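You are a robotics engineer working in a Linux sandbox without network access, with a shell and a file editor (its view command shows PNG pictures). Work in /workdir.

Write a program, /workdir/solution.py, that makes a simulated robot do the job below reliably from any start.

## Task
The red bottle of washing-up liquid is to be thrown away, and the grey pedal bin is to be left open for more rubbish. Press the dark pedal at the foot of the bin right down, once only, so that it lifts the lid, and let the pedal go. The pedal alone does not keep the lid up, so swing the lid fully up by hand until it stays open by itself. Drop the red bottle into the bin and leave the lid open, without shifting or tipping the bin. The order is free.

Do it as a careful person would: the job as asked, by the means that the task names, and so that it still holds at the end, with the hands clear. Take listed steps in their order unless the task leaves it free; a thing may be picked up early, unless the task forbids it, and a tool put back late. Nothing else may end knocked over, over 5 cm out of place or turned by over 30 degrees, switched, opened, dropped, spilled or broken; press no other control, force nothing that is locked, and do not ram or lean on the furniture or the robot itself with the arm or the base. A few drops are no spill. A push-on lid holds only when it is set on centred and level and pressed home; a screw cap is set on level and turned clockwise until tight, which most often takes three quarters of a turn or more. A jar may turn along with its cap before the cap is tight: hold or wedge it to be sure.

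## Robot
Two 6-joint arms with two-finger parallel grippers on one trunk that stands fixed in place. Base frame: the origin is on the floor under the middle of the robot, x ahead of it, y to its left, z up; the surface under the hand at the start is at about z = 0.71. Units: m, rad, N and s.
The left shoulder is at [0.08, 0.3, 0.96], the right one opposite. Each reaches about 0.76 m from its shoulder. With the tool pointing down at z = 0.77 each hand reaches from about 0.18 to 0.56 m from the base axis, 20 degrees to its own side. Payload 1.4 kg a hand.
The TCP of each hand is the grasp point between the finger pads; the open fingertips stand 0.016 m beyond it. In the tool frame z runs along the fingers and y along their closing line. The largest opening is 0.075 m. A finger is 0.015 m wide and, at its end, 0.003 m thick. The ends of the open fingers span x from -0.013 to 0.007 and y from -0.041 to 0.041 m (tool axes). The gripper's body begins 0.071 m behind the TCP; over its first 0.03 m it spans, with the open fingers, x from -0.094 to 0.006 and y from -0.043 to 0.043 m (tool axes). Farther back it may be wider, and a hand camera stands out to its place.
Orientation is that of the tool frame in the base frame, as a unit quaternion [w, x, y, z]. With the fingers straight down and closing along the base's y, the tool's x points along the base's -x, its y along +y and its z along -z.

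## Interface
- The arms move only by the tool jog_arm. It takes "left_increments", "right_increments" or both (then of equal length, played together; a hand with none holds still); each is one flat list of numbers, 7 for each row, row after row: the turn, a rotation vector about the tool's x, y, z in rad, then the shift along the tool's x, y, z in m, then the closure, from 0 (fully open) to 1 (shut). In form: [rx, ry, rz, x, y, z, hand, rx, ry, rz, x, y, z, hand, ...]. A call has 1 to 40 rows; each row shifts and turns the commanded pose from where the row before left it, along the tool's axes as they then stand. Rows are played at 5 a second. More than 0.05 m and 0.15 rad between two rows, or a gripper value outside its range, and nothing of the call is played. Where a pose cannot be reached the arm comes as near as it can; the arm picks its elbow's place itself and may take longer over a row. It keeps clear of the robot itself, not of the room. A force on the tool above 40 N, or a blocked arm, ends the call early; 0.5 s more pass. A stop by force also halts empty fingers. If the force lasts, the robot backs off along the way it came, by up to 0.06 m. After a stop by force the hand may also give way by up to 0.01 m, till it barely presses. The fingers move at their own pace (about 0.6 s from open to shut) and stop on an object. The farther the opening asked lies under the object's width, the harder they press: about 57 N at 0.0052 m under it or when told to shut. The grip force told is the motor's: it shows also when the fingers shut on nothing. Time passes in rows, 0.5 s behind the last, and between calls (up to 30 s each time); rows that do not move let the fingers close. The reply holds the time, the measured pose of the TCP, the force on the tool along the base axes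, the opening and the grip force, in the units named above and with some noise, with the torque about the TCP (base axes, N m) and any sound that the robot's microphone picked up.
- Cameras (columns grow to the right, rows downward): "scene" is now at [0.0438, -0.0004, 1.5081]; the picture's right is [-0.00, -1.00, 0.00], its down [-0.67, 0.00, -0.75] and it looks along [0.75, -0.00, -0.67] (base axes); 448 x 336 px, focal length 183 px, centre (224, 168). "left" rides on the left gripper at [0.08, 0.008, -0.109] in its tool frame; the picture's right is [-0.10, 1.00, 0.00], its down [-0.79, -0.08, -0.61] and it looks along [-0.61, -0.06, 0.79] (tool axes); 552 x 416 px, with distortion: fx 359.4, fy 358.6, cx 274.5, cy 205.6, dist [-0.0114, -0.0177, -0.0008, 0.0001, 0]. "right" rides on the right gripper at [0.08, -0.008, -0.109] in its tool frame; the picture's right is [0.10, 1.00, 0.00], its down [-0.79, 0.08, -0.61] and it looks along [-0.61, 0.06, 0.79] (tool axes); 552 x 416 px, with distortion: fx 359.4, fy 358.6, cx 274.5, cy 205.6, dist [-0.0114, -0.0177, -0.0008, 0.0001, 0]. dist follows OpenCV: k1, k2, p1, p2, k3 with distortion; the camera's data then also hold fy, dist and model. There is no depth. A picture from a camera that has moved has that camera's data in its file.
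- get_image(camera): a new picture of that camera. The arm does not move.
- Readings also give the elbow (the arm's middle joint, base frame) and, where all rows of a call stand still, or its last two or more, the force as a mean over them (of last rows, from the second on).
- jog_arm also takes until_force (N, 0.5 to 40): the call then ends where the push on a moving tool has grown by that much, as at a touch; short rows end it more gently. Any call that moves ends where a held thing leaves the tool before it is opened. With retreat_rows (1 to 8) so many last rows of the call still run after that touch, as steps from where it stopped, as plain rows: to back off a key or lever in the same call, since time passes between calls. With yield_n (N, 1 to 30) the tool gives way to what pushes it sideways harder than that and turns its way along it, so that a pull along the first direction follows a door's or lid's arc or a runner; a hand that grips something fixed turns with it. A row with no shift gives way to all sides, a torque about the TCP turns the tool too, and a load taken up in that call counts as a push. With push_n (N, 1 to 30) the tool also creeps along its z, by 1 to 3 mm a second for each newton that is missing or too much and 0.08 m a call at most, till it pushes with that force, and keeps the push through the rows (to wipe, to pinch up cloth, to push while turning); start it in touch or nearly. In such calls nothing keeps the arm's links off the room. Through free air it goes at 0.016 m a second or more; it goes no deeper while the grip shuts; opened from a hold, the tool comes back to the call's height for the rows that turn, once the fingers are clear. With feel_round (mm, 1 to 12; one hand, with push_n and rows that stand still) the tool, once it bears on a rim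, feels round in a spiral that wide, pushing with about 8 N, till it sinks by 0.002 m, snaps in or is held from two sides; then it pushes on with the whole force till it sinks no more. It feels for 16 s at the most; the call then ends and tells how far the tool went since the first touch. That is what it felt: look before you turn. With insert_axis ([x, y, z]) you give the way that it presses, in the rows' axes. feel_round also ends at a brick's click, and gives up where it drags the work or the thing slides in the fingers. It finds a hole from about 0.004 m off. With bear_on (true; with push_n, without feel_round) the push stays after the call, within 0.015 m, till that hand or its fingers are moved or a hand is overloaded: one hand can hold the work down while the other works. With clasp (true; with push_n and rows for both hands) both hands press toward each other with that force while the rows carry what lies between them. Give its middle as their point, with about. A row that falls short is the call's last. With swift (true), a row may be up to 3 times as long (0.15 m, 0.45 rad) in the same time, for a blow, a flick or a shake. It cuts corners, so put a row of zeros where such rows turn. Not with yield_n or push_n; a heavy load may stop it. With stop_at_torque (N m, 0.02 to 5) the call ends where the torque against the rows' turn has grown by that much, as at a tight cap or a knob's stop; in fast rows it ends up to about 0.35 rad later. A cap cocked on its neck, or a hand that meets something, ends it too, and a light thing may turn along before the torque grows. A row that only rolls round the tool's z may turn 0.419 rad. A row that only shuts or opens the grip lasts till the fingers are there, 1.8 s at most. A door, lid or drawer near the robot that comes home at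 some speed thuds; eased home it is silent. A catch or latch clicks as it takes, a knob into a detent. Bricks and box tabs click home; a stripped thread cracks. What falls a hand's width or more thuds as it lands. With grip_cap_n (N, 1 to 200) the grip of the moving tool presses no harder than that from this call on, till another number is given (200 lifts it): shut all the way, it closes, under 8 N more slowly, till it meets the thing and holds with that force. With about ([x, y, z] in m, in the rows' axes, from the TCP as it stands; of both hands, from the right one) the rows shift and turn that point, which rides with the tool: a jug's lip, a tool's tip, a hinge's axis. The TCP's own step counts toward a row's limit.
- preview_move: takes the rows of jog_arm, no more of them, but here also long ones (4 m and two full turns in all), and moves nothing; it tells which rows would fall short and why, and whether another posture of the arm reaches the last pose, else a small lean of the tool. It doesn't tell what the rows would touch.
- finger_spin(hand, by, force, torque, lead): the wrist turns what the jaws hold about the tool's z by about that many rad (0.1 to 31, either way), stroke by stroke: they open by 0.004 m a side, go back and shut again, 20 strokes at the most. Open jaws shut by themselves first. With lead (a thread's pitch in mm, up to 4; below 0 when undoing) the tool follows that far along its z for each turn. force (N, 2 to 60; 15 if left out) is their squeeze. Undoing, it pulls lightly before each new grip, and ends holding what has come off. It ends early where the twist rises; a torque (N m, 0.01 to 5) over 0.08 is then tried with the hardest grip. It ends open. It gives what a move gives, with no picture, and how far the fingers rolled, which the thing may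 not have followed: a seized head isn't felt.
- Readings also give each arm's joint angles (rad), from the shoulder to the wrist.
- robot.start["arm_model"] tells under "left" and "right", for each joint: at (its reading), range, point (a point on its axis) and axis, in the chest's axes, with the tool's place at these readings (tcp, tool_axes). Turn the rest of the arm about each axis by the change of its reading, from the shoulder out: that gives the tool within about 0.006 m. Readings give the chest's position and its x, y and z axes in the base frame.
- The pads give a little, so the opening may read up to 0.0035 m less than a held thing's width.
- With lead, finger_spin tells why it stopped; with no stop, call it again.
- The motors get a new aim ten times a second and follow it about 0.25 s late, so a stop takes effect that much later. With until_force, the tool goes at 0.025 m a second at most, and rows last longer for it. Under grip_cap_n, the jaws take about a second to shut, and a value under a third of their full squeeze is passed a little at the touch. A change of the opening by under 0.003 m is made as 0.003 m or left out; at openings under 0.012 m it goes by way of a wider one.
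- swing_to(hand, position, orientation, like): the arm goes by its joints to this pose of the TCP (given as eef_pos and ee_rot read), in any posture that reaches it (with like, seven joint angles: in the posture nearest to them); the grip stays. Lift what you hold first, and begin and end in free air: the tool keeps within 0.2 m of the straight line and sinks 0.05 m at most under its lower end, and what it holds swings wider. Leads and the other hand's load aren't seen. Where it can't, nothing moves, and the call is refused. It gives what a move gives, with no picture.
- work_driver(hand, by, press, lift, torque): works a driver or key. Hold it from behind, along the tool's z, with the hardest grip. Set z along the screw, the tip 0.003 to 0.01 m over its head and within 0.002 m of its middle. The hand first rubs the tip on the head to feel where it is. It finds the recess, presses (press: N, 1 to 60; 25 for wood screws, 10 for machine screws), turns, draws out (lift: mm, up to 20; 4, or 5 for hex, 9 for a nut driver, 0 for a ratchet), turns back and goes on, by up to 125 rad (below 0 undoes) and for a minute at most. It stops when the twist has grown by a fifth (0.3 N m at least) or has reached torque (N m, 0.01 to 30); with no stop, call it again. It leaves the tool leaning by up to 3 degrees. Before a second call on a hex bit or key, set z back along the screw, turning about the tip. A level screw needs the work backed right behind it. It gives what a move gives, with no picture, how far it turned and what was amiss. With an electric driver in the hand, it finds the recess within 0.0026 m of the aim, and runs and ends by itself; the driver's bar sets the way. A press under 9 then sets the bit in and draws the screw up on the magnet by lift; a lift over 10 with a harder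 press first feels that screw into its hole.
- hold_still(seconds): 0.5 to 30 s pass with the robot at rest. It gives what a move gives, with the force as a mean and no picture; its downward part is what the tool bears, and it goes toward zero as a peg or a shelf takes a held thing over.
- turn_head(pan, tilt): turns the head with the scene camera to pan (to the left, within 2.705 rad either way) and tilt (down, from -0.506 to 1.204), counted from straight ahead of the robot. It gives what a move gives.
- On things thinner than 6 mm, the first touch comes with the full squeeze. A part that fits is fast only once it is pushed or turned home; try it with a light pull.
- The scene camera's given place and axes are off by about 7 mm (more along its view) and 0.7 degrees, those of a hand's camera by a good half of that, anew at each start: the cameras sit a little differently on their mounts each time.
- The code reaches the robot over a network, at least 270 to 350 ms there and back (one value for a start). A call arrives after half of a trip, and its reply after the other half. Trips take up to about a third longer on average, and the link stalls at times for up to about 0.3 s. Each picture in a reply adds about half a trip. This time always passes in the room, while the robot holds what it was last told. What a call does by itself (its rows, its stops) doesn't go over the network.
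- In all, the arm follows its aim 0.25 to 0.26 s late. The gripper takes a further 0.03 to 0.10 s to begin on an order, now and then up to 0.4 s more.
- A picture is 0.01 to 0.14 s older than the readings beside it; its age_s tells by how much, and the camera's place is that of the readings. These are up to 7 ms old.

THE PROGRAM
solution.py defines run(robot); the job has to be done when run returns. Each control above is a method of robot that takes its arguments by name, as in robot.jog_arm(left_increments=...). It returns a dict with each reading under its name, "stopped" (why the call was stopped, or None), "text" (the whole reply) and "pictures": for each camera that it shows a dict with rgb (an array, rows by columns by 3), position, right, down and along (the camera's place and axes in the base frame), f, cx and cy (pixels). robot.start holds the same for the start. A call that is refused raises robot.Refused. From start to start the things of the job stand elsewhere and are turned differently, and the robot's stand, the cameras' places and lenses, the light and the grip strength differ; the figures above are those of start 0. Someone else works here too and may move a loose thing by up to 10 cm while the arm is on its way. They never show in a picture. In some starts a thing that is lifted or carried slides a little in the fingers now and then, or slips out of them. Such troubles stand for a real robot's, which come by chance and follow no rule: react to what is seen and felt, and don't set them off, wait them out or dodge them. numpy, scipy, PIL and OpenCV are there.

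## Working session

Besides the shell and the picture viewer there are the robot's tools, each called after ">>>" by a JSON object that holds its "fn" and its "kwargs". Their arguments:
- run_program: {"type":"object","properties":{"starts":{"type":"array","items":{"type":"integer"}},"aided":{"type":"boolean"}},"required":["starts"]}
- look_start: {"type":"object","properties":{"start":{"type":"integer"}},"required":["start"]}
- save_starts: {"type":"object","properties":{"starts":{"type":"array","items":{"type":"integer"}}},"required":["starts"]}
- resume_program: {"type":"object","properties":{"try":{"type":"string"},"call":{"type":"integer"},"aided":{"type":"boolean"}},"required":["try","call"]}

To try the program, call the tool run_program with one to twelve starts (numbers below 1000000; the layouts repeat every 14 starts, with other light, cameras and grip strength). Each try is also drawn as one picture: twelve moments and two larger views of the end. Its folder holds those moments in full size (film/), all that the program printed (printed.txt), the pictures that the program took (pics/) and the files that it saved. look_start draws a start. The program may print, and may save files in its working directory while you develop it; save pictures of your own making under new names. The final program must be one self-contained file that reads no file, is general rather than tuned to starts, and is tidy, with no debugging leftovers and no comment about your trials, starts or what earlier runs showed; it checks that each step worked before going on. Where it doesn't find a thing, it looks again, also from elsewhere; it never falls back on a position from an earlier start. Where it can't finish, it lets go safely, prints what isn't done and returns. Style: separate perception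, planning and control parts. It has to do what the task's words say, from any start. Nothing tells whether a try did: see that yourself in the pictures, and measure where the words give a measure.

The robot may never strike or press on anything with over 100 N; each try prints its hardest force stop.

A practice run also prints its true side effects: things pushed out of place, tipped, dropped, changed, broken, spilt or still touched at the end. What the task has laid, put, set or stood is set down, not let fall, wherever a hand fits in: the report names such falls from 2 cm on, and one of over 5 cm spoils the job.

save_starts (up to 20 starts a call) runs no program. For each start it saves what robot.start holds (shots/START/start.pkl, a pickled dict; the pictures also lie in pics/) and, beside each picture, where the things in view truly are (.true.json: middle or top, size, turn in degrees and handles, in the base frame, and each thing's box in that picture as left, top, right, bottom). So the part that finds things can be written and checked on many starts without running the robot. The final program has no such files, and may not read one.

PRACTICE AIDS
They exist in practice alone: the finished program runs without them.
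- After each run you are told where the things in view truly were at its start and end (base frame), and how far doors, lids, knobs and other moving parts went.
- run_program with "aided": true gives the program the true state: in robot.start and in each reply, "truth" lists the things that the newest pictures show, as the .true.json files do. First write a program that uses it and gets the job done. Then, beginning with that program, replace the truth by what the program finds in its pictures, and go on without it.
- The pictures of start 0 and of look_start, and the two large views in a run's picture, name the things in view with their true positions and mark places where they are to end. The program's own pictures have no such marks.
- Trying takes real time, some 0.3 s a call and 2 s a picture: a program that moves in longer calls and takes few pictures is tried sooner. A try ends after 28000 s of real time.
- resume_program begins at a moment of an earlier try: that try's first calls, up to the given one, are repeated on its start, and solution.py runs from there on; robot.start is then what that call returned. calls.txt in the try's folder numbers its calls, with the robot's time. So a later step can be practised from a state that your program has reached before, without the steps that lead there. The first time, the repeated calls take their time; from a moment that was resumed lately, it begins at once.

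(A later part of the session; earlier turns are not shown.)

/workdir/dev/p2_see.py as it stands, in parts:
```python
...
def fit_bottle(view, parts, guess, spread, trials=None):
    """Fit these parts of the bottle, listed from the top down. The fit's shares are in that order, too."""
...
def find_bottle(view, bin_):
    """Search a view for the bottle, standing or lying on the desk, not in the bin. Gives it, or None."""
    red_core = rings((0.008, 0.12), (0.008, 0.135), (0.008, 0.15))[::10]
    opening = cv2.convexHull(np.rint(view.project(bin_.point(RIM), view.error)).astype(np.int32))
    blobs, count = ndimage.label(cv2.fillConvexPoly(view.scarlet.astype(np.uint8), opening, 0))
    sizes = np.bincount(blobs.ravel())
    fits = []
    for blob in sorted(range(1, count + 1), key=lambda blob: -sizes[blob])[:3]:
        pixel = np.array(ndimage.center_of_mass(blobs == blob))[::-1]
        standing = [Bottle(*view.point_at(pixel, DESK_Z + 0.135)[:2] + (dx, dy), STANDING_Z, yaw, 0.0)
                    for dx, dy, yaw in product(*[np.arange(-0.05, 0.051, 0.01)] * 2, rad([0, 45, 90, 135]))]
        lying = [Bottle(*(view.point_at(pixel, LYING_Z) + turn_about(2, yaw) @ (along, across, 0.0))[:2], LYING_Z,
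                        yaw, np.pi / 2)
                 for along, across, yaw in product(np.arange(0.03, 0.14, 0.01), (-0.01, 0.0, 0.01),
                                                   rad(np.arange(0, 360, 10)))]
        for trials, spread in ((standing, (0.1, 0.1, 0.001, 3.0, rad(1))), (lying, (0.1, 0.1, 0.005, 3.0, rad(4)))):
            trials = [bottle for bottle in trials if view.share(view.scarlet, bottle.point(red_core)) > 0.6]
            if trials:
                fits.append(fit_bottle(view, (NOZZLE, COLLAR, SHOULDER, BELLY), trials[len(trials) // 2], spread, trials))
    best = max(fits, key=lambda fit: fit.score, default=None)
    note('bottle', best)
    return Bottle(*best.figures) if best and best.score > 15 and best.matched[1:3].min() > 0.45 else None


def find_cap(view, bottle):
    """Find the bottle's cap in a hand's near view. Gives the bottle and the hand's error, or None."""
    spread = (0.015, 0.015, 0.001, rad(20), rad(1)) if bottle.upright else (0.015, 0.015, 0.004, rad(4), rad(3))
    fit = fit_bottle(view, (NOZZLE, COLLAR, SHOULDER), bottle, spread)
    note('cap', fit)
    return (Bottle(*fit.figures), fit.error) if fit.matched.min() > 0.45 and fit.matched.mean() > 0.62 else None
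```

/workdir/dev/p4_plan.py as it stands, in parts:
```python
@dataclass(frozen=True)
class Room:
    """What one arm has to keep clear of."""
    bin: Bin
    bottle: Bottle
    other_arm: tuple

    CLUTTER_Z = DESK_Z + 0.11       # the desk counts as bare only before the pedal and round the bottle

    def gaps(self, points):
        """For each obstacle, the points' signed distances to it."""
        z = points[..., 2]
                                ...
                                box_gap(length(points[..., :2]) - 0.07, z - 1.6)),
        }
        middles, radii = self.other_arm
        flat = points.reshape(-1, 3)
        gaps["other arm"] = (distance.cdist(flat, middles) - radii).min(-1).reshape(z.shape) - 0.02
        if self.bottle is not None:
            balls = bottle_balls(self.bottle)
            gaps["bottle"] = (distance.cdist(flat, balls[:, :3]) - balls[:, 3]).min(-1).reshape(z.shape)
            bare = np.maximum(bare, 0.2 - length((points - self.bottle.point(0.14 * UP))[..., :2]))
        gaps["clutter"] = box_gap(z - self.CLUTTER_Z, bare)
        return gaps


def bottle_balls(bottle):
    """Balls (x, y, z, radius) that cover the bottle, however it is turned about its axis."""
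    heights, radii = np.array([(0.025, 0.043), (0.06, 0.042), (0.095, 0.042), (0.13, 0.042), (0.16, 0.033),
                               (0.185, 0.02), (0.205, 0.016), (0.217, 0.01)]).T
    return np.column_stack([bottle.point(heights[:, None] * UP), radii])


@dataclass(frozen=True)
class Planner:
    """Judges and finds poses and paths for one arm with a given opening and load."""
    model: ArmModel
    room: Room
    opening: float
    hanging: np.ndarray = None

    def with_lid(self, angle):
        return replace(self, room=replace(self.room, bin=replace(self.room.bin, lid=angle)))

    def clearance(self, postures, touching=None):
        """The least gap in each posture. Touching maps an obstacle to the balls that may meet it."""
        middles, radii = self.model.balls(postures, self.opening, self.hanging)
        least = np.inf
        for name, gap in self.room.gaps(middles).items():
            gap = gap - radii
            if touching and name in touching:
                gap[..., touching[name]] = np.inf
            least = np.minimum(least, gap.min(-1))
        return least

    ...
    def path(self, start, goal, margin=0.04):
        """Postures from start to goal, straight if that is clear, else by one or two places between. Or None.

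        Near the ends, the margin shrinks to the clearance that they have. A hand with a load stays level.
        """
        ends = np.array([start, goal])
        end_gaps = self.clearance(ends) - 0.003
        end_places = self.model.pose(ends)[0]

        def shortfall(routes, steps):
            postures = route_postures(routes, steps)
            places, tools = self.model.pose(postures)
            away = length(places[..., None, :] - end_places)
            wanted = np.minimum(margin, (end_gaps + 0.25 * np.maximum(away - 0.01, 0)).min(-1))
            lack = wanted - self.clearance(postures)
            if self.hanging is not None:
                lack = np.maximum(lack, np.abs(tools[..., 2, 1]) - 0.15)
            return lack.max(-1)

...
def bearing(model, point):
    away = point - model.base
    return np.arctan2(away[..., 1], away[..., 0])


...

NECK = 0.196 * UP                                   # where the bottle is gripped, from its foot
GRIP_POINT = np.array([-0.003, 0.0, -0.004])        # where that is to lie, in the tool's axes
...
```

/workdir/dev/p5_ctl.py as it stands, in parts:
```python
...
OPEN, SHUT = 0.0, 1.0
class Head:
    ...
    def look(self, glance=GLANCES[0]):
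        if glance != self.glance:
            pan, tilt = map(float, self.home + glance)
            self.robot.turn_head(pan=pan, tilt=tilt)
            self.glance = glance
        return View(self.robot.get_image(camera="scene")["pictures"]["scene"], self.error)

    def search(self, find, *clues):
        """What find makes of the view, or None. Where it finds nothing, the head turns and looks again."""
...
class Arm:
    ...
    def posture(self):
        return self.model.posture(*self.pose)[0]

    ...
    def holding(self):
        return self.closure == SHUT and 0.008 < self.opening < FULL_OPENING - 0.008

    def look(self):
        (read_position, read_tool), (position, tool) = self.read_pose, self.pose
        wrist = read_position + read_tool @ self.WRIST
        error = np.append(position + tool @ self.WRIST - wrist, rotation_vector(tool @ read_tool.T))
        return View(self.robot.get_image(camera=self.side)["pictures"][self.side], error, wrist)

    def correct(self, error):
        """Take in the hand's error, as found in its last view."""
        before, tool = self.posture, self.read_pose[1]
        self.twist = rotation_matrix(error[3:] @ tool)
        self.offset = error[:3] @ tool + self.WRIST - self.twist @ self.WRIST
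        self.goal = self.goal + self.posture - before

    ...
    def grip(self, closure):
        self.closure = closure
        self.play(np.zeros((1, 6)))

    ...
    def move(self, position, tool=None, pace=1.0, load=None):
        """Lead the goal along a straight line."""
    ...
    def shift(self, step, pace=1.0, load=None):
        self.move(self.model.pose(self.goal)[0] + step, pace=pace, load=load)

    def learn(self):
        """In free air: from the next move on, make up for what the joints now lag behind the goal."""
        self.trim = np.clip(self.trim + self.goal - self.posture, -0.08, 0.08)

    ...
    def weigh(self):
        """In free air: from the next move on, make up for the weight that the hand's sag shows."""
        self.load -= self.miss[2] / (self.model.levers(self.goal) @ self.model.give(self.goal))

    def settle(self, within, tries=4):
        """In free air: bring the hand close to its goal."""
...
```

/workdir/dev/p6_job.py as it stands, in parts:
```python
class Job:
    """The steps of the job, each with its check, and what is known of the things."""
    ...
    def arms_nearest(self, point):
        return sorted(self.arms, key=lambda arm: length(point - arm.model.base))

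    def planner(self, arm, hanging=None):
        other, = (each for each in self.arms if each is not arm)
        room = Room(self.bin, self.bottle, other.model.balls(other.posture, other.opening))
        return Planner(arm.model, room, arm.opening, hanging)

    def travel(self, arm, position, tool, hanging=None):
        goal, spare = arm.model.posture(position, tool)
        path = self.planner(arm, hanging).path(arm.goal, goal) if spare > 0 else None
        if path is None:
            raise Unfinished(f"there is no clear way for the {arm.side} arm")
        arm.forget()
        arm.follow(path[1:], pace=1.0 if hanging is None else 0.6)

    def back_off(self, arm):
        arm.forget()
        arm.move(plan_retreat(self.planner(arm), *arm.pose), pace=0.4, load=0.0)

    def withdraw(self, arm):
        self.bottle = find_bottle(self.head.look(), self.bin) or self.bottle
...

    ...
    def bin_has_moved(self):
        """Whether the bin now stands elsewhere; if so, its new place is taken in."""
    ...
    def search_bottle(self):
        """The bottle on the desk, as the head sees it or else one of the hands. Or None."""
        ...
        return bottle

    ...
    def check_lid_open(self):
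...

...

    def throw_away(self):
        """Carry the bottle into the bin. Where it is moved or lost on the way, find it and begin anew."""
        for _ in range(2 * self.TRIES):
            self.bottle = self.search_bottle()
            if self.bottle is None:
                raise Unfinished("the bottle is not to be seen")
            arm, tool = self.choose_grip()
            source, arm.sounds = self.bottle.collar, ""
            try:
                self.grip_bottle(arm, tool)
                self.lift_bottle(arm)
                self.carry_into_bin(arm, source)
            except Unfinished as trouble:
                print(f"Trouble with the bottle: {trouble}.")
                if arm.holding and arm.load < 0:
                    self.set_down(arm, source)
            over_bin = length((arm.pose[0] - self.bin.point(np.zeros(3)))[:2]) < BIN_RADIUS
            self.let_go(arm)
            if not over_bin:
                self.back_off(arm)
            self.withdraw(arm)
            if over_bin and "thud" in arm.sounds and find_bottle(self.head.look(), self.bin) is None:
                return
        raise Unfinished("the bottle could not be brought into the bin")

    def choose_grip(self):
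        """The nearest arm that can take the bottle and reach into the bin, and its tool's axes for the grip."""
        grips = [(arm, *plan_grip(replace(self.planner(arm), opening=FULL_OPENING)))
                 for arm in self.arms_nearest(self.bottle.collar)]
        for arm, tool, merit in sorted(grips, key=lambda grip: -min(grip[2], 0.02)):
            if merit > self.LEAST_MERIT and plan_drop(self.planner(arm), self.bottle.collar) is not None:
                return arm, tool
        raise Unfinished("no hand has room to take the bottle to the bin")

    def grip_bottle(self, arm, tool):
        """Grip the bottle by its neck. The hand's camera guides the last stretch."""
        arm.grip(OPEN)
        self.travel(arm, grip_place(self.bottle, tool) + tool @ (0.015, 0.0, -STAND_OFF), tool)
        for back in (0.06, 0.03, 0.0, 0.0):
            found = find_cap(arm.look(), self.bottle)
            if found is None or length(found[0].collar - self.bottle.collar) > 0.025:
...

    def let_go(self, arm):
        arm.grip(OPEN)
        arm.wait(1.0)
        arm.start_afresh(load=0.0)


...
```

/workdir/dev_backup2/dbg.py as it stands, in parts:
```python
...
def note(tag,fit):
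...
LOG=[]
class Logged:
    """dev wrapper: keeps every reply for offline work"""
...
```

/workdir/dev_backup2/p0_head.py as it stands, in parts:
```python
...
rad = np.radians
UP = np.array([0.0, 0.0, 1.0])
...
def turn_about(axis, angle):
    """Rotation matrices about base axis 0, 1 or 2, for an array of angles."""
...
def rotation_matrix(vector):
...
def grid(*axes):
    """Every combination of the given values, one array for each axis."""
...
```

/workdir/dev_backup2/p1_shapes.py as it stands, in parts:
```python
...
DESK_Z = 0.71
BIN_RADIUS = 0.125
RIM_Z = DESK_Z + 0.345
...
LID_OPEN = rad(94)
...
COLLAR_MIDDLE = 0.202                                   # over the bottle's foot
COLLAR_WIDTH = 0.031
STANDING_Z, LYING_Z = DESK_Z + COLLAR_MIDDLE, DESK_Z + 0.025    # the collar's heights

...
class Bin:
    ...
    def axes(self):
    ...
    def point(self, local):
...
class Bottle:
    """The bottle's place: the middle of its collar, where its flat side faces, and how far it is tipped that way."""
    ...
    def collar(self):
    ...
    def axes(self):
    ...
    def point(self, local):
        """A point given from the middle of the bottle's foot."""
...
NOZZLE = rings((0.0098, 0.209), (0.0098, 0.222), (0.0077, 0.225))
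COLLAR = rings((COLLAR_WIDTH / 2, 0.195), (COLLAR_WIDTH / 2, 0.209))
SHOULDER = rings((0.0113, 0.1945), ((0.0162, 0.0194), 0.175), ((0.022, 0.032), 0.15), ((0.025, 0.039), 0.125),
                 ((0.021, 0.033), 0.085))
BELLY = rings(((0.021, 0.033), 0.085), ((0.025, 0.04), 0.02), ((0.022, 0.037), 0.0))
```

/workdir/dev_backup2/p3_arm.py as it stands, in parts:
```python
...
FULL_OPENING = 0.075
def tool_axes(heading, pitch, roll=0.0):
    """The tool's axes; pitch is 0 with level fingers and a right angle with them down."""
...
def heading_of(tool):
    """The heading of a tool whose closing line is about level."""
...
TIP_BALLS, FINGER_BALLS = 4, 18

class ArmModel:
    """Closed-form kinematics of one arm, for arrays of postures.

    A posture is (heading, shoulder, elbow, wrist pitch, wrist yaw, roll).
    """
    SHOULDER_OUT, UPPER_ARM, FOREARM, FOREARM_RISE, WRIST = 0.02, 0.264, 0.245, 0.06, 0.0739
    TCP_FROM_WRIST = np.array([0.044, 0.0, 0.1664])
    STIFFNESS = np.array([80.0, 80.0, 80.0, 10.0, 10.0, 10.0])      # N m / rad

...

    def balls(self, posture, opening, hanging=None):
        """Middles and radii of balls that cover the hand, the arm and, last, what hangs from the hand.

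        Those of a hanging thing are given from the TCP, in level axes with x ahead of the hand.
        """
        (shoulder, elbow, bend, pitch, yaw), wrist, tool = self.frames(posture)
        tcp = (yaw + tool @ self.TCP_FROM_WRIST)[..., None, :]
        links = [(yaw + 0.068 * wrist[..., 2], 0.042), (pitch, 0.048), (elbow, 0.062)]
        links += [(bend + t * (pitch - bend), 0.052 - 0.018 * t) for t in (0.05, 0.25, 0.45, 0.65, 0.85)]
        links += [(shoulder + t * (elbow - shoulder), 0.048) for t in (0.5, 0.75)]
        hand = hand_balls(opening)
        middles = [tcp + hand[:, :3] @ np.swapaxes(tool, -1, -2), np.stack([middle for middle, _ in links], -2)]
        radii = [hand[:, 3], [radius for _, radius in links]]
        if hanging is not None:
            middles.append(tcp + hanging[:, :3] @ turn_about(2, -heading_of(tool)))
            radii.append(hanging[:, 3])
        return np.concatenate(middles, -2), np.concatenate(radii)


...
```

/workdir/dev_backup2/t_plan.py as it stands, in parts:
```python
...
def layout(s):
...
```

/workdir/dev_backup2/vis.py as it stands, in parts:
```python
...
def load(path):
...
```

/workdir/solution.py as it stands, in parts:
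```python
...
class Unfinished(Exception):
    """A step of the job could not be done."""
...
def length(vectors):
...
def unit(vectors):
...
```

View /workdir/runs/013_start49/film.png

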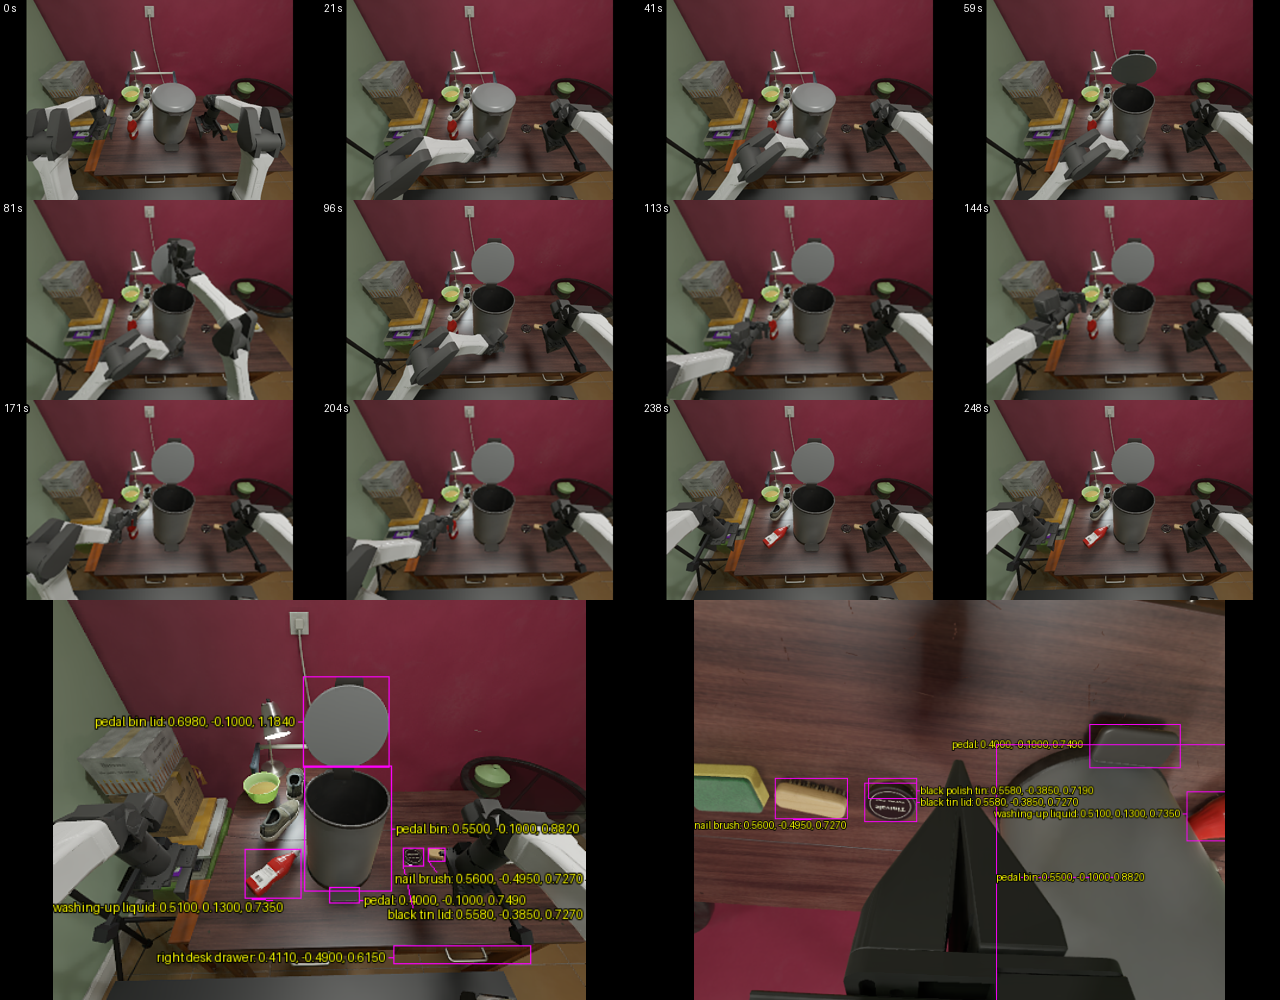

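```bash
cd /workdir; cat > dev/t_lie.py <<'EOF'
import sys; sys.path.insert(0,'dev')
from t_plan import *
import t_plan
far=(np.array([[0,0,5.]]),np.array([0.]))
round_balls=bottle_balls
def flat_balls(bottle):
    heights, radii = np.array([(0.025, 0.043), (0.06, 0.042), (0.095, 0.042), (0.13, 0.042), (0.16, 0.033),(0.185, 0.02), (0.205, 0.016), (0.217, 0.01)]).T
    r=np.minimum(radii,0.027)
    return np.vstack([np.column_stack([bottle.point(np.column_stack([0*r,s*(radii-r),heights])),r]) for s in(-1,1)])
t_plan.bottle_balls=flat_balls
def plan(planner,h,skews):
    bottle=planner.room.bottle
    side, skew, pitch = grid((0.0, np.pi), rad(skews), rad(np.arange(40, 121, 5)))
    tools = tool_axes(bottle.yaw + side + skew, pitch)
    places=bottle.point(h*UP)-tools@[-0.003,0,0]
    touching = {"bottle": slice(0, FINGER_BALLS), "desk": slice(0, FINGER_BALLS)}
    merit = np.min([planner.merit(each, tools, touching) for each in (places - 0.08 * tools[..., 2], places, places+0.12*UP)], 0)
    i=np.argmax(merit); return merit[i],np.degrees(pitch[i]),side[i]>0
rng=np.random.default_rng(0)
tot=[]
for s in range(14):
    st,b,bo=layout(s); b=replace(b,lid=LID_OPEN)
    M={k:ArmModel(st,k) for k in('left','right')}
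    res=[]
    while len(res)<60:
        yaw=rng.uniform(0,2*np.pi); u=turn_about(2,yaw)[:,0]
        c=bo.collar+rng.uniform(0.12,0.24)*u+0.02*rng.normal(size=3)
        lie=Bottle(c[0],c[1],LYING_Z,yaw,np.pi/2)
        B=round_balls(lie)
        if (np.hypot(B[:,0]-b.x,B[:,1]-b.y)-B[:,3]).min()<0.125: continue
        P=[Planner(M[k],Room(b,lie,far),0.075) for k in M]
        n=max(plan(p,0.196,[-20,-10,0,10,20]) for p in P); w=max(plan(p,0.085,[0]) for p in P)
        res.append((n[0]>0.012,w[0]>0.012,n[0]>0.012 or w[0]>0.012,w[0]>0.012 and w[2]))
    tot+=res; print(s,np.mean(res,0))
print(np.mean(tot,0))
EOF
python3 dev/t_lie.py; python3 - <<'EOF'
import json
for t in json.load(open('/workdir/shots/0/pics/000_scene.true.json'))['things']:
    if 'wash' in t['name']: print(t)
EOF
tail -15 runs/013_start49/calls.txt | cut -c1-100; ls dev
```

```text
0 [0.483 0.583 0.617 0.467]
1 [0.9   0.983 0.983 0.65 ]
2 [0.683 0.817 0.867 0.65 ]
3 [0.133 0.033 0.133 0.033]
4 [0.767 0.783 0.833 0.6  ]
5 [0.7   0.567 0.75  0.533]
6 [0.133 0.033 0.133 0.033]
7 [0.65  0.683 0.733 0.617]
8 [0.717 0.75  0.767 0.667]
9 [0.8   0.983 0.983 0.617]
10 [0.883 0.983 0.983 0.717]
11 [0.6   0.667 0.717 0.567]
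12 [0.733 0.75  0.767 0.583]
13 [0.933 0.967 0.983 0.517]
[0.651 0.685 0.732 0.518]
{'name': 'washing-up liquid', 'centre': [0.522, 0.168, 0.822], 'size': [0.078, 0.05, 0.225], 'yaw': 20.0, 'tilt': 0, 'foot_top_z': [0.71, 0.935], 'box': [181, 196, 197, 234]}
111 223.5 s jog_arm
112 225.4 s hold_still
113 226.8 s jog_arm
114 228.7 s hold_still
115 232.1 s jog_arm
116 232.5 s get_image
117 237.3 s jog_arm
118 237.7 s get_image
119 240.7 s turn_head
120 241.1 s get_image
121 243.4 s turn_head
122 243.7 s get_image
123 245.8 s jog_arm
124 246.2 s get_image
125 248.2 s jog_arm
dbg.py
e1.py
e2.py
e3.py
e4.py
e5.py
e6.py
lib0.py
logs.py
mk.sh
p0_head.py
p1_shapes.py
p2_see.py
p3_arm.py
p4_plan.py
p5_ctl.py
p6_job.py
sheet.py
sum.sh
t_bin.py
t_bin2.py
t_bot.py
t_cal.py
t_cal2.py
t_cal3.py
t_cap.py
t_lie.py
t_off.py
t_off2.py
t_ped.py
t_peek.py
t_plan.py
t_plan2.py
t_see.py
t_stiff.py
vis.py
```

```bash
cd /workdir; cat > dev/t_lie2.py <<'EOF'
src=open('dev/t_lie.py').read().split('def plan(')[0]; exec(src)
Room.CLUTTER_Z=DESK_Z+float(sys.argv[1])
def plan(planner,h,skews,leans):
    bottle=planner.room.bottle
    side, skew, pitch, lean = grid((0.0, np.pi), rad(skews), rad(np.arange(35, 121, 5)), rad(leans))
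    tools = rotation_matrix(lean[:,None]*bottle.axes[:,2])@tool_axes(bottle.yaw + side + skew, pitch)
    places=bottle.point(h*UP)-tools@[-0.003,0,0]
    touching = {"bottle": slice(0, FINGER_BALLS), "desk": slice(0, FINGER_BALLS)}
    merit = np.min([planner.merit(each, tools, touching) for each in (places - 0.08 * tools[..., 2], places, places+0.12*UP)], 0)
    i=np.argmax(merit); return merit[i]
rng=np.random.default_rng(0)
tot=[]
for s in range(14):
    st,b,bo=layout(s); b=replace(b,lid=LID_OPEN)
    M={k:ArmModel(st,k) for k in('left','right')}
    res=[]
    while len(res)<40:
        yaw=bo.yaw+np.pi*rng.integers(2)+rad(25)*rng.normal(); u=turn_about(2,yaw)[:,0]
        d=0.225+0.01*rng.normal()
        while True:
            c=bo.collar+d*u; lie=Bottle(c[0],c[1],LYING_Z,yaw,np.pi/2); B=round_balls(lie)
            if (np.hypot(B[:,0]-b.x,B[:,1]-b.y)-B[:,3]).min()>0.13: break
            d-=0.01
        P=[Planner(M[k],Room(b,lie,far),0.075) for k in M]
        f=lambda *a: max(plan(p,*a) for p in P)>0.012
        r=[f(0.196,[-20,-10,0,10,20],[0]),f(0.196,[-20,0,20],[-30,-15,0,15,30]),f(0.085,[0],[0]),f(0.085,[0],[-20,-10,0,10,20])]
        res.append(r+[r[0] or r[2], any(r)])
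    tot+=res; print(s,np.mean(res,0),np.degrees(bo.yaw).round()%180,bo.collar[:2])
print(np.mean(tot,0))
EOF
python3 dev/t_lie2.py 0.11 | tail -1 & python3 dev/t_lie2.py 0.0; wait
```

```text
[0.421 0.53  0.654 0.748 0.679 0.764]
0 [0.35 0.35 1.   1.   1.   1.  ] 110.0 [0.522 0.168]
1 [0.475 0.575 1.    1.    1.    1.   ] 173.0 [0.461 0.228]
2 [0.375 0.5   0.975 1.    0.975 1.   ] 22.0 [0.436 0.067]
3 [0.3   0.425 0.025 0.275 0.3   0.425] 119.0 [0.754 0.206]
4 [0.525 0.525 0.925 1.    0.925 1.   ] 158.0 [0.466 0.152]
5 [0.45  0.55  0.875 1.    0.9   1.   ] 73.0 [0.516 0.098]
6 [0.275 0.3   0.1   0.275 0.275 0.3  ] 14.0 [0.7  0.02]
7 [0.375 0.5   1.    1.    1.    1.   ] 66.0 [0.513 0.164]
8 [0.5 0.8 1.  1.  1.  1. ] 64.0 [0.526 0.187]
9 [0.45  0.525 1.    1.    1.    1.   ] 140.0 [0.436 0.21 ]
10 [0.475 0.55  1.    1.    1.    1.   ] 149.0 [0.466 0.211]
11 [0.45 0.6  1.   1.   1.   1.  ] 64.0 [0.512 0.191]
12 [0.475 0.5   1.    1.    1.    1.   ] 111.0 [0.51  0.231]
13 [0.65 0.75 1.   1.   1.   1.  ] 93.0 [0.432 0.245]
[0.438 0.532 0.85  0.896 0.884 0.909]
```

```bash
cd /workdir; python3 - <<'EOF'
def sub(path, old, new):
    s=open(path).read()
    assert s.count(old)==1, (path, old, s.count(old))
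    open(path,'w').write(s.replace(old,new))
def between(path, a, b, new):
    s=open(path).read(); i=s.index(a); j=s.index(b,i) if b else len(s)
    open(path,'w').write(s[:i]+new+s[j:])

# shapes
sub('dev/p1_shapes.py','COLLAR_WIDTH = 0.031\n','COLLAR_WIDTH, WAIST_WIDTH = 0.031, 0.066\n')

# seeing
between('dev/p2_see.py','def find_cap(',None,'''def find_bottle_near(view, bottle):
    """Find the bottle in a hand's near view: the top of a standing one, the body of a fallen one.

    Gives the bottle and the hand's error, or None.
    """
    if bottle.upright:
        fit = fit_bottle(view, (NOZZLE, COLLAR, SHOULDER), bottle, (0.015, 0.015, 0.001, rad(20), rad(1)))
        seen = fit.matched.min() > 0.45 and fit.matched.mean() > 0.62
    else:
        fit = fit_bottle(view, (NOZZLE, COLLAR, SHOULDER, BELLY), bottle, (0.015, 0.015, 0.004, rad(4), rad(3)))
        seen = fit.matched[2:].min() > 0.45
    note('cap', fit)
    return (Bottle(*fit.figures), fit.error) if seen else None

''')
sub('dev/p2_see.py','''    return Bottle(*best.figures) if best and best.score > 15 and best.matched[1:3].min() > 0.45 else None''',
'''    if best is None or best.score < 15:
        return None
    _, collar, shoulder, belly = best.matched
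    return Bottle(*best.figures) if shoulder > 0.45 and (collar > 0.45 or belly > 0.65) else None''')

# arm model
sub('dev/p3_arm.py','''    def balls(self, posture, opening, hanging=None):
        """Middles and radii of balls that cover the hand, the arm and, last, what hangs from the hand.

        Those of a hanging thing are given from the TCP, in level axes with x ahead of the hand.
        """''','''    def balls(self, posture, opening, held=None):
        """Middles and radii of balls that cover the hand, the arm and, last, what the hand holds."""''')
sub('dev/p3_arm.py','''        if hanging is not None:
            middles.append(tcp + hanging[:, :3] @ turn_about(2, -heading_of(tool)))
            radii.append(hanging[:, 3])
''','''        if held is not None:
            axes = turn_about(2, heading_of(tool)) if held.swivels else tool
            middles.append(tcp + held.balls[:, :3] @ np.swapaxes(axes, -1, -2))
            radii.append(held.balls[:, 3])
''')
sub('dev/p3_arm.py','''class ArmModel:''','''@dataclass(frozen=True)
class Held:
    """Balls that cover a held thing, given from the TCP in the tool's axes.

    Where the thing swivels in the fingers and so hangs down, they are given in level axes with x ahead.
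    """
    balls: np.ndarray
    swivels: bool


class ArmModel:''')

# planning
P='dev/p4_plan.py'
sub(P,'''            bare = np.maximum(bare, 0.2 - length((points - self.bottle.point(0.14 * UP))[..., :2]))''',
'''            bare = np.maximum(bare, (0.2 if self.bottle.upright else 0.3) - length((points - balls[2, :3])[..., :2]))''')
between(P,'def bottle_balls','@dataclass(frozen=True)\nclass Planner','''def bottle_balls(bottle):
    """Balls (x, y, z, radius) that cover the bottle: on its flat side, or standing and turned in any way."""
    heights, widths = np.array([(0.025, 0.043), (0.06, 0.042), (0.095, 0.042), (0.13, 0.042), (0.16, 0.033),
                                (0.185, 0.02), (0.205, 0.016), (0.217, 0.01)]).T
    radii, sides = (widths, [0]) if bottle.upright else (np.minimum(widths, 0.027), [-1, 1])
    return np.array([(*bottle.point([0.0, side * (width - radius), height]), radius)
                     for side in sides for height, width, radius in zip(heights, widths, radii)])


''')
sub(P,'    hanging: np.ndarray = None','    held: Held = None')
sub(P,'self.opening, self.hanging)','self.opening, self.held)')
sub(P,'Near the ends, the margin shrinks to the clearance that they have. A hand with a load stays level.','Near the ends, the margin shrinks to the clearance that they have. The axis of a swivelling load stays level.')
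sub(P,'            if self.hanging is not None:','            if self.held is not None and self.held.swivels:')
between(P,'NECK = 0.196',None,'''NECK, WAIST = 0.196 * UP, 0.085 * UP                # where the bottle is gripped, from its foot
GRIP_POINT = np.array([-0.003, 0.0, -0.004])        # where that is to lie, in the tool's axes
STAND_OFF = 0.10


def grip_place(bottle, tools):
    """The hand's place at the neck of a standing bottle or the waist of a fallen one, clear of the desk."""
    place = bottle.point(NECK if bottle.upright else WAIST) - tools @ GRIP_POINT
    return place + np.maximum(DESK_Z + 0.024 - place[..., 2:], 0) * UP


def plan_lift(bottle, bin_):
    """The step that lifts the bottle clear of the desk, and a fallen one away from the bin, too."""
    if bottle.upright:
        return 0.075 * UP
    return np.append(0.04 * unit(bottle.point(WAIST)[:2] - (bin_.x, bin_.y)), 0.15)


def plan_grip(planner):
    """The tool's axes for taking the bottle, with the closing line level and square to it, and their merit."""
    bottle = planner.room.bottle
    if bottle.upright:
        swing, pitch = grid(rad(np.arange(-60, 61, 5)), rad(np.arange(0, 61, 5)))
        tools = tool_axes(bearing(planner.model, bottle.collar) + swing, pitch)
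        awkward = 0.01 * np.abs(pitch - rad(10)) + 0.015 * np.abs(swing)
    else:
        swing, pitch = grid((0.0, np.pi), rad(np.arange(40, 111, 5)))
        tools = tool_axes(bottle.yaw + swing, pitch)
        awkward = 0.01 * np.abs(pitch - rad(80)) + 0.002 * swing
    touching = {"bottle": slice(0, FINGER_BALLS), "desk": slice(0, FINGER_BALLS)}
    merit = np.min([planner.merit(grip_place(bottle, tools) + offset, tools, touching)
                    for offset in (-STAND_OFF * tools[..., 2], 0.0, plan_lift(bottle, planner.room.bin))], 0)
    best = np.argmax(np.minimum(merit, 0.035) - awkward)
    return tools[best], merit[best]


def hanging(*leans):
    """The bottle held by its neck, with its foot swung ahead by any of these angles."""
    return Held(np.vstack([bottle_balls(Bottle(0.0, 0.0, 0.0, 0.0, -lean))[:6] for lean in leans]), swivels=True)


# To reach over the bin the hand points up. The bottle leans along with it, until it swivels in the fingers.
CARRIED = hanging(0.0, rad(22))
NOD = rad(12)                                       # the hand takes so much of that back on its way into the bin
LOWERED = hanging(rad(-5), rad(10))


def held_bottle(bottle, tool):
    """The bottle as a hand with these axes will hold it."""
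    if bottle.upright:
        return CARRIED
    balls = bottle_balls(bottle)
    return Held(np.column_stack([(balls[:, :3] - grip_place(bottle, tool)) @ tool, balls[:, 3]]), swivels=False)


def plan_drop(planner, source):
    """Three poses that bring the held bottle from its source into the bin: beside, over and in it. Or None."""
    model, planner = planner.model, replace(planner, room=replace(planner.room, bottle=None))
    depth, nod, lowered = (COLLAR_MIDDLE, NOD, LOWERED) if planner.held.swivels else (0.16, 0.0, planner.held)
    middle = planner.room.bin.point([0.0, 0.0, RIM_Z + depth])
    heading = bearing(model, middle)
    ahead = turn_about(2, heading)[:, 0]

    short, rise, pitch = grid(np.arange(0.03, 0.061, 0.005), (0.035, 0.045, 0.055), rad(np.arange(-25, 11, 2.5)))
    places, tools = middle - short[:, None] * ahead + rise[:, None] * UP, tool_axes(heading, pitch)
    spare = model.posture(places, tools)[1]
    best = np.argmax(np.minimum(spare, 0.3) - 4 * short + 4 * rise + 0.1 * pitch)
    over, middle, pitch = (places[best], tools[best]), middle + rise[best] * UP, pitch[best]
    if spare[best] < 0.05:
        return None

    away, round_ = grid(np.arange(0.22, 0.33, 0.02), rad(np.arange(-180, 180, 5)))
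    places = middle + away[:, None] * turn_about(2, round_)[..., 0]
    tools = tool_axes(bearing(model, places), pitch)
    merit = np.min([planner.merit(places - drop * UP, tools) for drop in (0.0, 0.1)], 0)
    best = np.argmax(np.minimum(merit, 0.045) - 0.1 * length((places - source)[:, :2]))
    beside = places[best], tools[best]
    if merit[best] < 0.02:
        return None

    short, sink = grid((0.01, 0.02, 0.03), np.arange(0.02, 0.22, 0.01))
    places, tools = middle - short[:, None] * ahead - sink[:, None] * UP, tool_axes(heading, pitch + nod + 0 * sink)
    merit = replace(planner, held=lowered).merit(places, tools)
    best = np.argmax(np.minimum(merit, 0.03) + 0.05 * sink - 0.03 * short)
    return (beside, over, (places[best], tools[best])) if merit[best] > 0.015 else None

''')
sub('dev/p5_ctl.py','FULL_OPENING - 0.008','FULL_OPENING - 0.002')

P='dev/p6_job.py'
sub(P,'def planner(self, arm, hanging=None):','def planner(self, arm, held=None):')
sub(P,'arm.opening, hanging)','arm.opening, held)')
sub(P,'tool, hanging=None):','tool, held=None):')
sub(P,'self.planner(arm, hanging).path','self.planner(arm, held).path')
sub(P,'if hanging is None','if held is None')
between(P,'    def throw_away','    def let_go','''    def throw_away(self):
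        """Carry the bottle into the bin. Where it is moved or lost on the way, find it and begin anew."""
        for _ in range(2 * self.TRIES):
            self.bottle = self.search_bottle()
            if self.bottle is None:
                raise Unfinished("the bottle is not to be seen")
            arm, tool = self.choose_grip()
            arm.sounds = ""
            try:
                self.grip_bottle(arm, tool)
                self.carry_bottle(arm, tool)
            except Unfinished as trouble:
                print(f"Trouble with the bottle: {trouble}.")
            over_bin = length((arm.pose[0] - self.bin.point(np.zeros(3)))[:2]) < BIN_RADIUS
            self.let_go(arm)
            if not over_bin:
                self.back_off(arm)
            self.withdraw(arm)
            if over_bin and "thud" in arm.sounds and find_bottle(self.head.look(), self.bin) is None:
                return
        raise Unfinished("the bottle could not be brought into the bin")

    def choose_grip(self):
        """The nearest arm that can take the bottle and reach into the bin, and its tool's axes for the grip."""
        grips = [(arm, *plan_grip(replace(self.planner(arm), opening=FULL_OPENING)))
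                 for arm in self.arms_nearest(self.bottle.collar)]
        for arm, tool, merit in sorted(grips, key=lambda grip: -min(grip[2], 0.02)):
            planner = self.planner(arm, held_bottle(self.bottle, tool))
            if merit > self.LEAST_MERIT and plan_drop(planner, self.bottle.collar) is not None:
                return arm, tool
        raise Unfinished("no hand has room to take the bottle to the bin")

    def grip_bottle(self, arm, tool):
        """Grip the bottle. The hand's camera guides the last stretch."""
        stages, width = ((0.06, 0.03, 0.0, 0.0), COLLAR_WIDTH) if self.bottle.upright else ((0.07, 0.05, 0.05), WAIST_WIDTH)
        arm.grip(OPEN)
        self.travel(arm, grip_place(self.bottle, tool) + tool @ (0.015, 0.0, -STAND_OFF), tool)
        for back in stages:
            found = find_bottle_near(arm.look(), self.bottle)
            if found is None or length(found[0].collar - self.bottle.collar) > 0.025:
                raise Unfinished("it is not where it was seen")
            self.bottle, error = found
            arm.correct(error)
            arm.learn()
            arm.move(grip_place(self.bottle, tool) - back * tool[:, 2], tool, pace=0.4)
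        if back:
            arm.settle(0.002)
            arm.move(grip_place(self.bottle, tool), pace=0.15)
        arm.settle(0.004)
        arm.grip(SHUT)
        if abs(arm.opening - width) > 0.008:
            raise Unfinished("the fingers did not close on it as they should")

    def carry_bottle(self, arm, tool):
        """Take the gripped bottle into the bin. If that fails while the hand still holds it, set it down again."""
        bottle, place = self.bottle, grip_place(self.bottle, tool)
        held, lift = held_bottle(bottle, tool), plan_lift(bottle, self.bin)
        try:
            self.lift_bottle(arm, lift)
            self.bottle = None
            self.bring_into_bin(arm, held, place)
        except Unfinished:
            if arm.holding:
                self.bottle = None
                self.travel(arm, place + lift, tool, held)
                arm.settle(0.006)
                arm.move(place, pace=0.2)
                arm.shift(np.zeros(3), pace=0.2, load=0.0)
                self.bottle = bottle
            raise

    def lift_bottle(self, arm, lift):
        """Take up the bottle's weight and lift it, in short steps that show how far the arm sags."""
        arm.shift(np.zeros(3), pace=0.3, load=-self.BOTTLE_WEIGHT)
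        steps = round(lift[2] / 0.025)
        for _ in range(steps):
            arm.shift(lift / steps, pace=0.3)
            self.check_holding(arm)
            arm.weigh()

    def check_holding(self, arm):
        if not arm.holding:
            raise Unfinished("it slipped out of the fingers")

    def bring_into_bin(self, arm, held, source):
        for _ in range(self.TRIES):
            poses = plan_drop(self.planner(arm, held), source)
            if poses is None:
                raise Unfinished(f"the {arm.side} arm does not reach over the bin")
            beside, over, inside = poses
            self.travel(arm, *beside, held)
            if not self.bin_has_moved():
                break
        else:
            raise Unfinished("the bin does not stay in its place")
        for pose in (over, inside):
            arm.settle(0.006)
            self.check_holding(arm)
            arm.move(*pose, pace=0.45)
        arm.settle(0.006)

''')
EOF
cat > dev/r_bottle.py <<'EOF'

# dev only: resume with the lid open, go straight to the bottle
class Resumed:
    def __init__(s,robot):
        s._r=robot; s.Refused=robot.Refused
        s.start=dict(pickle.loads(bytes.fromhex(START_HEX)),**{k:v for k,v in robot.start.items() if k!='arm_model'})
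        s.start['head pan, tilt']=[0.0,0.73]
    def __getattr__(s,n): return getattr(s._r,n)
def resumed_job(robot):
    job=Job(Logged(Resumed(robot)))
    job.head.glance=None
    for arm in job.arms:
        if arm.opening<0.01: arm.closure=SHUT
    job.bin,job.head.error=job.head.search(find_bin,0.0,LID_OPEN); job.pressed=True
    return job
def run(robot):
    try:
        job=resumed_job(robot)
        if 'prepare' in globals(): prepare(job)
        job.throw_away(); job.check_lid_open(); print('done')
    except Unfinished as e: print('UNFINISHED',e)
    finally: pickle.dump(LOG,open('log.pkl','wb'))
EOF
cat > dev/mkr.sh <<'EOF'
#!/bin/bash
# dev build for resuming: mkr.sh <run> [extra file]
cd /workdir/dev
python3 - "$1" > /tmp/hex.py <<'EOP'
import sys,pickle
d=pickle.load(open(f'/workdir/runs/{sys.argv[1]}/log.pkl','rb'))[0][2]
print('START_HEX="%s"'%pickle.dumps({k:d[k] for k in('arm_model','chest position')},2).hex())
EOP
cat p[0-6]*.py dbg.py /tmp/hex.py r_bottle.py $2 > ../solution.py; python3 -m py_compile ../solution.py
EOF
chmod +x dev/mkr.sh; dev/mkr.sh 013_start49; grep -n hanging dev/p*.py | head; for s in 45 48; do grep -E "^ +[0-9]+ bin" runs/013_start$s/detail.txt; done; grep -h -E "^ +[0-9]+ bin" runs/013_*/detail.txt | awk 'NR%3!=1' | sed -E 's/.*\] ([-0-9]+) \[([^]]*)\].*/\1 \2/' | tr '\n' '|'
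```

```text
dev/p4_plan.py:211:def hanging(*leans):
dev/p4_plan.py:217:CARRIED = hanging(0.0, rad(22))
dev/p4_plan.py:219:LOWERED = hanging(rad(-5), rad(10))
    3 bin [  0.6    -0.11  -46.683] 133 [0.69 0.78 0.61 0.83 0.84 0.87] [ 0.  -0.   4.6 -0.  -0.2 -0. ]
    9 bin [  0.601  -0.11  -44.905] 124 [0.78 0.5  0.84 0.83 0.65] [ 0.  -0.   4.9 -0.  -0.2 -0. ]
    68 bin [  0.601  -0.111 -45.092] 179 [0.86 0.81 0.8  0.82 0.67] [ 0.  -0.   5.1 -0.  -0.2 -0. ]
    3 bin [  0.607  -0.173 -44.917] 161 [0.67 0.8  0.61 0.86 0.79 0.85] [-0.   0.  -0.3 -0.8 -0.2  0. ]
    9 bin [  0.607  -0.173 -44.508] 152 [0.8  0.65 0.85 0.75 0.67] [-0.   0.  -0.3 -0.9 -0.2  0. ]
    69 bin [  0.607  -0.174 -44.639] 215 [0.85 0.77 0.84 0.74 0.69] [-0.   0.  -0.2 -0.8 -0.2  0. ]
152 0.88 0.74 0.84 0.72 0.5 |220 0.9  0.8  0.83 0.8  0.63|178 0.89 0.75 0.85 0.73 0.48|256 0.9  0.82 0.83 0.77 0.62|128 0.86 0.63 0.82 0.7  0.55|185 0.9  0.77 0.78 0.77 0.61|159 0.9  0.71 0.83 0.73 0.52|226 0.91 0.79 0.82 0.82 0.63|121 0.91 0.7  0.74 0.67 0.34|185 0.89 0.76 0.81 0.81 0.65|124 0.78 0.5  0.84 0.83 0.65|179 0.86 0.81 0.8  0.82 0.67|137 0.87 0.69 0.85 0.71 0.5 |196 0.91 0.72 0.79 0.78 0.61|163 0.86 0.74 0.83 0.7  0.5 |239 0.9  0.77 0.81 0.8  0.6 |152 0.8  0.65 0.85 0.75 0.67|215 0.85 0.77 0.84 0.74 0.69|146 0.87 0.7  0.84 0.71 0.53|189 0.56 0.91 0.65 0.81 0.88 0.9 |233 0.9  0.77 0.83 0.8  0.63|194 0.55 0.9  0.63 0.81 0.88 0.87|239 0.88 0.77 0.82 0.8  0.6 |
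```

>>> {"fn": "resume_program", "kwargs": {"try": "013_start49", "call": 117, "aided": true}}

```text
start 49: the program ran to its end; ended at 381 s after 72 calls; force stops 0; side effects: washing up liquid on the floor; picture: runs/014_start49/film.png
truly, at the start (base frame, m): pedal middle [0.4, -0.1, 0.749], turned to -0.0 degrees (shut 0.0, open 6.0); pedal bin lid middle [0.549, -0.1, 1.073], turned to -0.0 degrees (shut 0.0, open 94.0); washing-up liquid middle [0.513, 0.164, 0.822], turned -24.0 degrees; pedal bin middle [0.55, -0.1, 0.882], turned -90.0 degrees; black tin lid middle [0.558, -0.385, 0.727], turned -90.0 degrees; black polish tin middle [0.558, -0.385, 0.719], turned -90.0 degrees; nail brush middle [0.56, -0.495, 0.727], turned -102.0 degrees; right desk drawer middle [0.411, -0.49, 0.615], slid to 0.0 (shut 0.0, open 0.26); sticker middle [0.712, -0.23, 0.71], turned -80.0 degrees; sponge middle [0.558, -0.615, 0.726]; left desk drawer middle [0.411, 0.01, 0.615], slid to 0.0 (shut 0.0, open 0.26); right trainer middle [0.762, 0.139, 0.758], turned -29.0 degrees; yellow toothbrush middle [0.757, -0.114, 0.718], turned 20.0 degrees
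truly, at the end (base frame, m): pedal middle [0.4, -0.1, 0.749], turned to -0.0 degrees (shut 0.0, open 6.0); pedal bin lid middle [0.698, -0.1, 1.184], turned to 94.0 degrees (shut 0.0, open 94.0); pedal bin middle [0.55, -0.1, 0.882], turned -90.0 degrees; black tin lid middle [0.558, -0.385, 0.727], turned -90.0 degrees; black polish tin middle [0.558, -0.385, 0.719], turned -90.0 degrees; nail brush middle [0.56, -0.495, 0.727], turned -102.0 degrees
truly, parts that move: pedal turns from 0 (shut) to 6 (open) degrees: -0 at the start, -0 to 6.5 on the way, -0 at the end; pedal bin lid turns from 0 (shut) to 94 (open) degrees: -0 at the start, -0 to 94 on the way, 94 at the end; right desk drawer slides from 0 (shut) to 260 (open) mm: 0 at the start, 0 to 0 on the way, 0 at the end; left desk drawer slides from 0 (shut) to 260 (open) mm: 0 at the start, 0 to 0 on the way, 0 at the end
Trouble with the bottle: the fingers did not close on it as they should.
UNFINISHED the bottle is not to be seen
```

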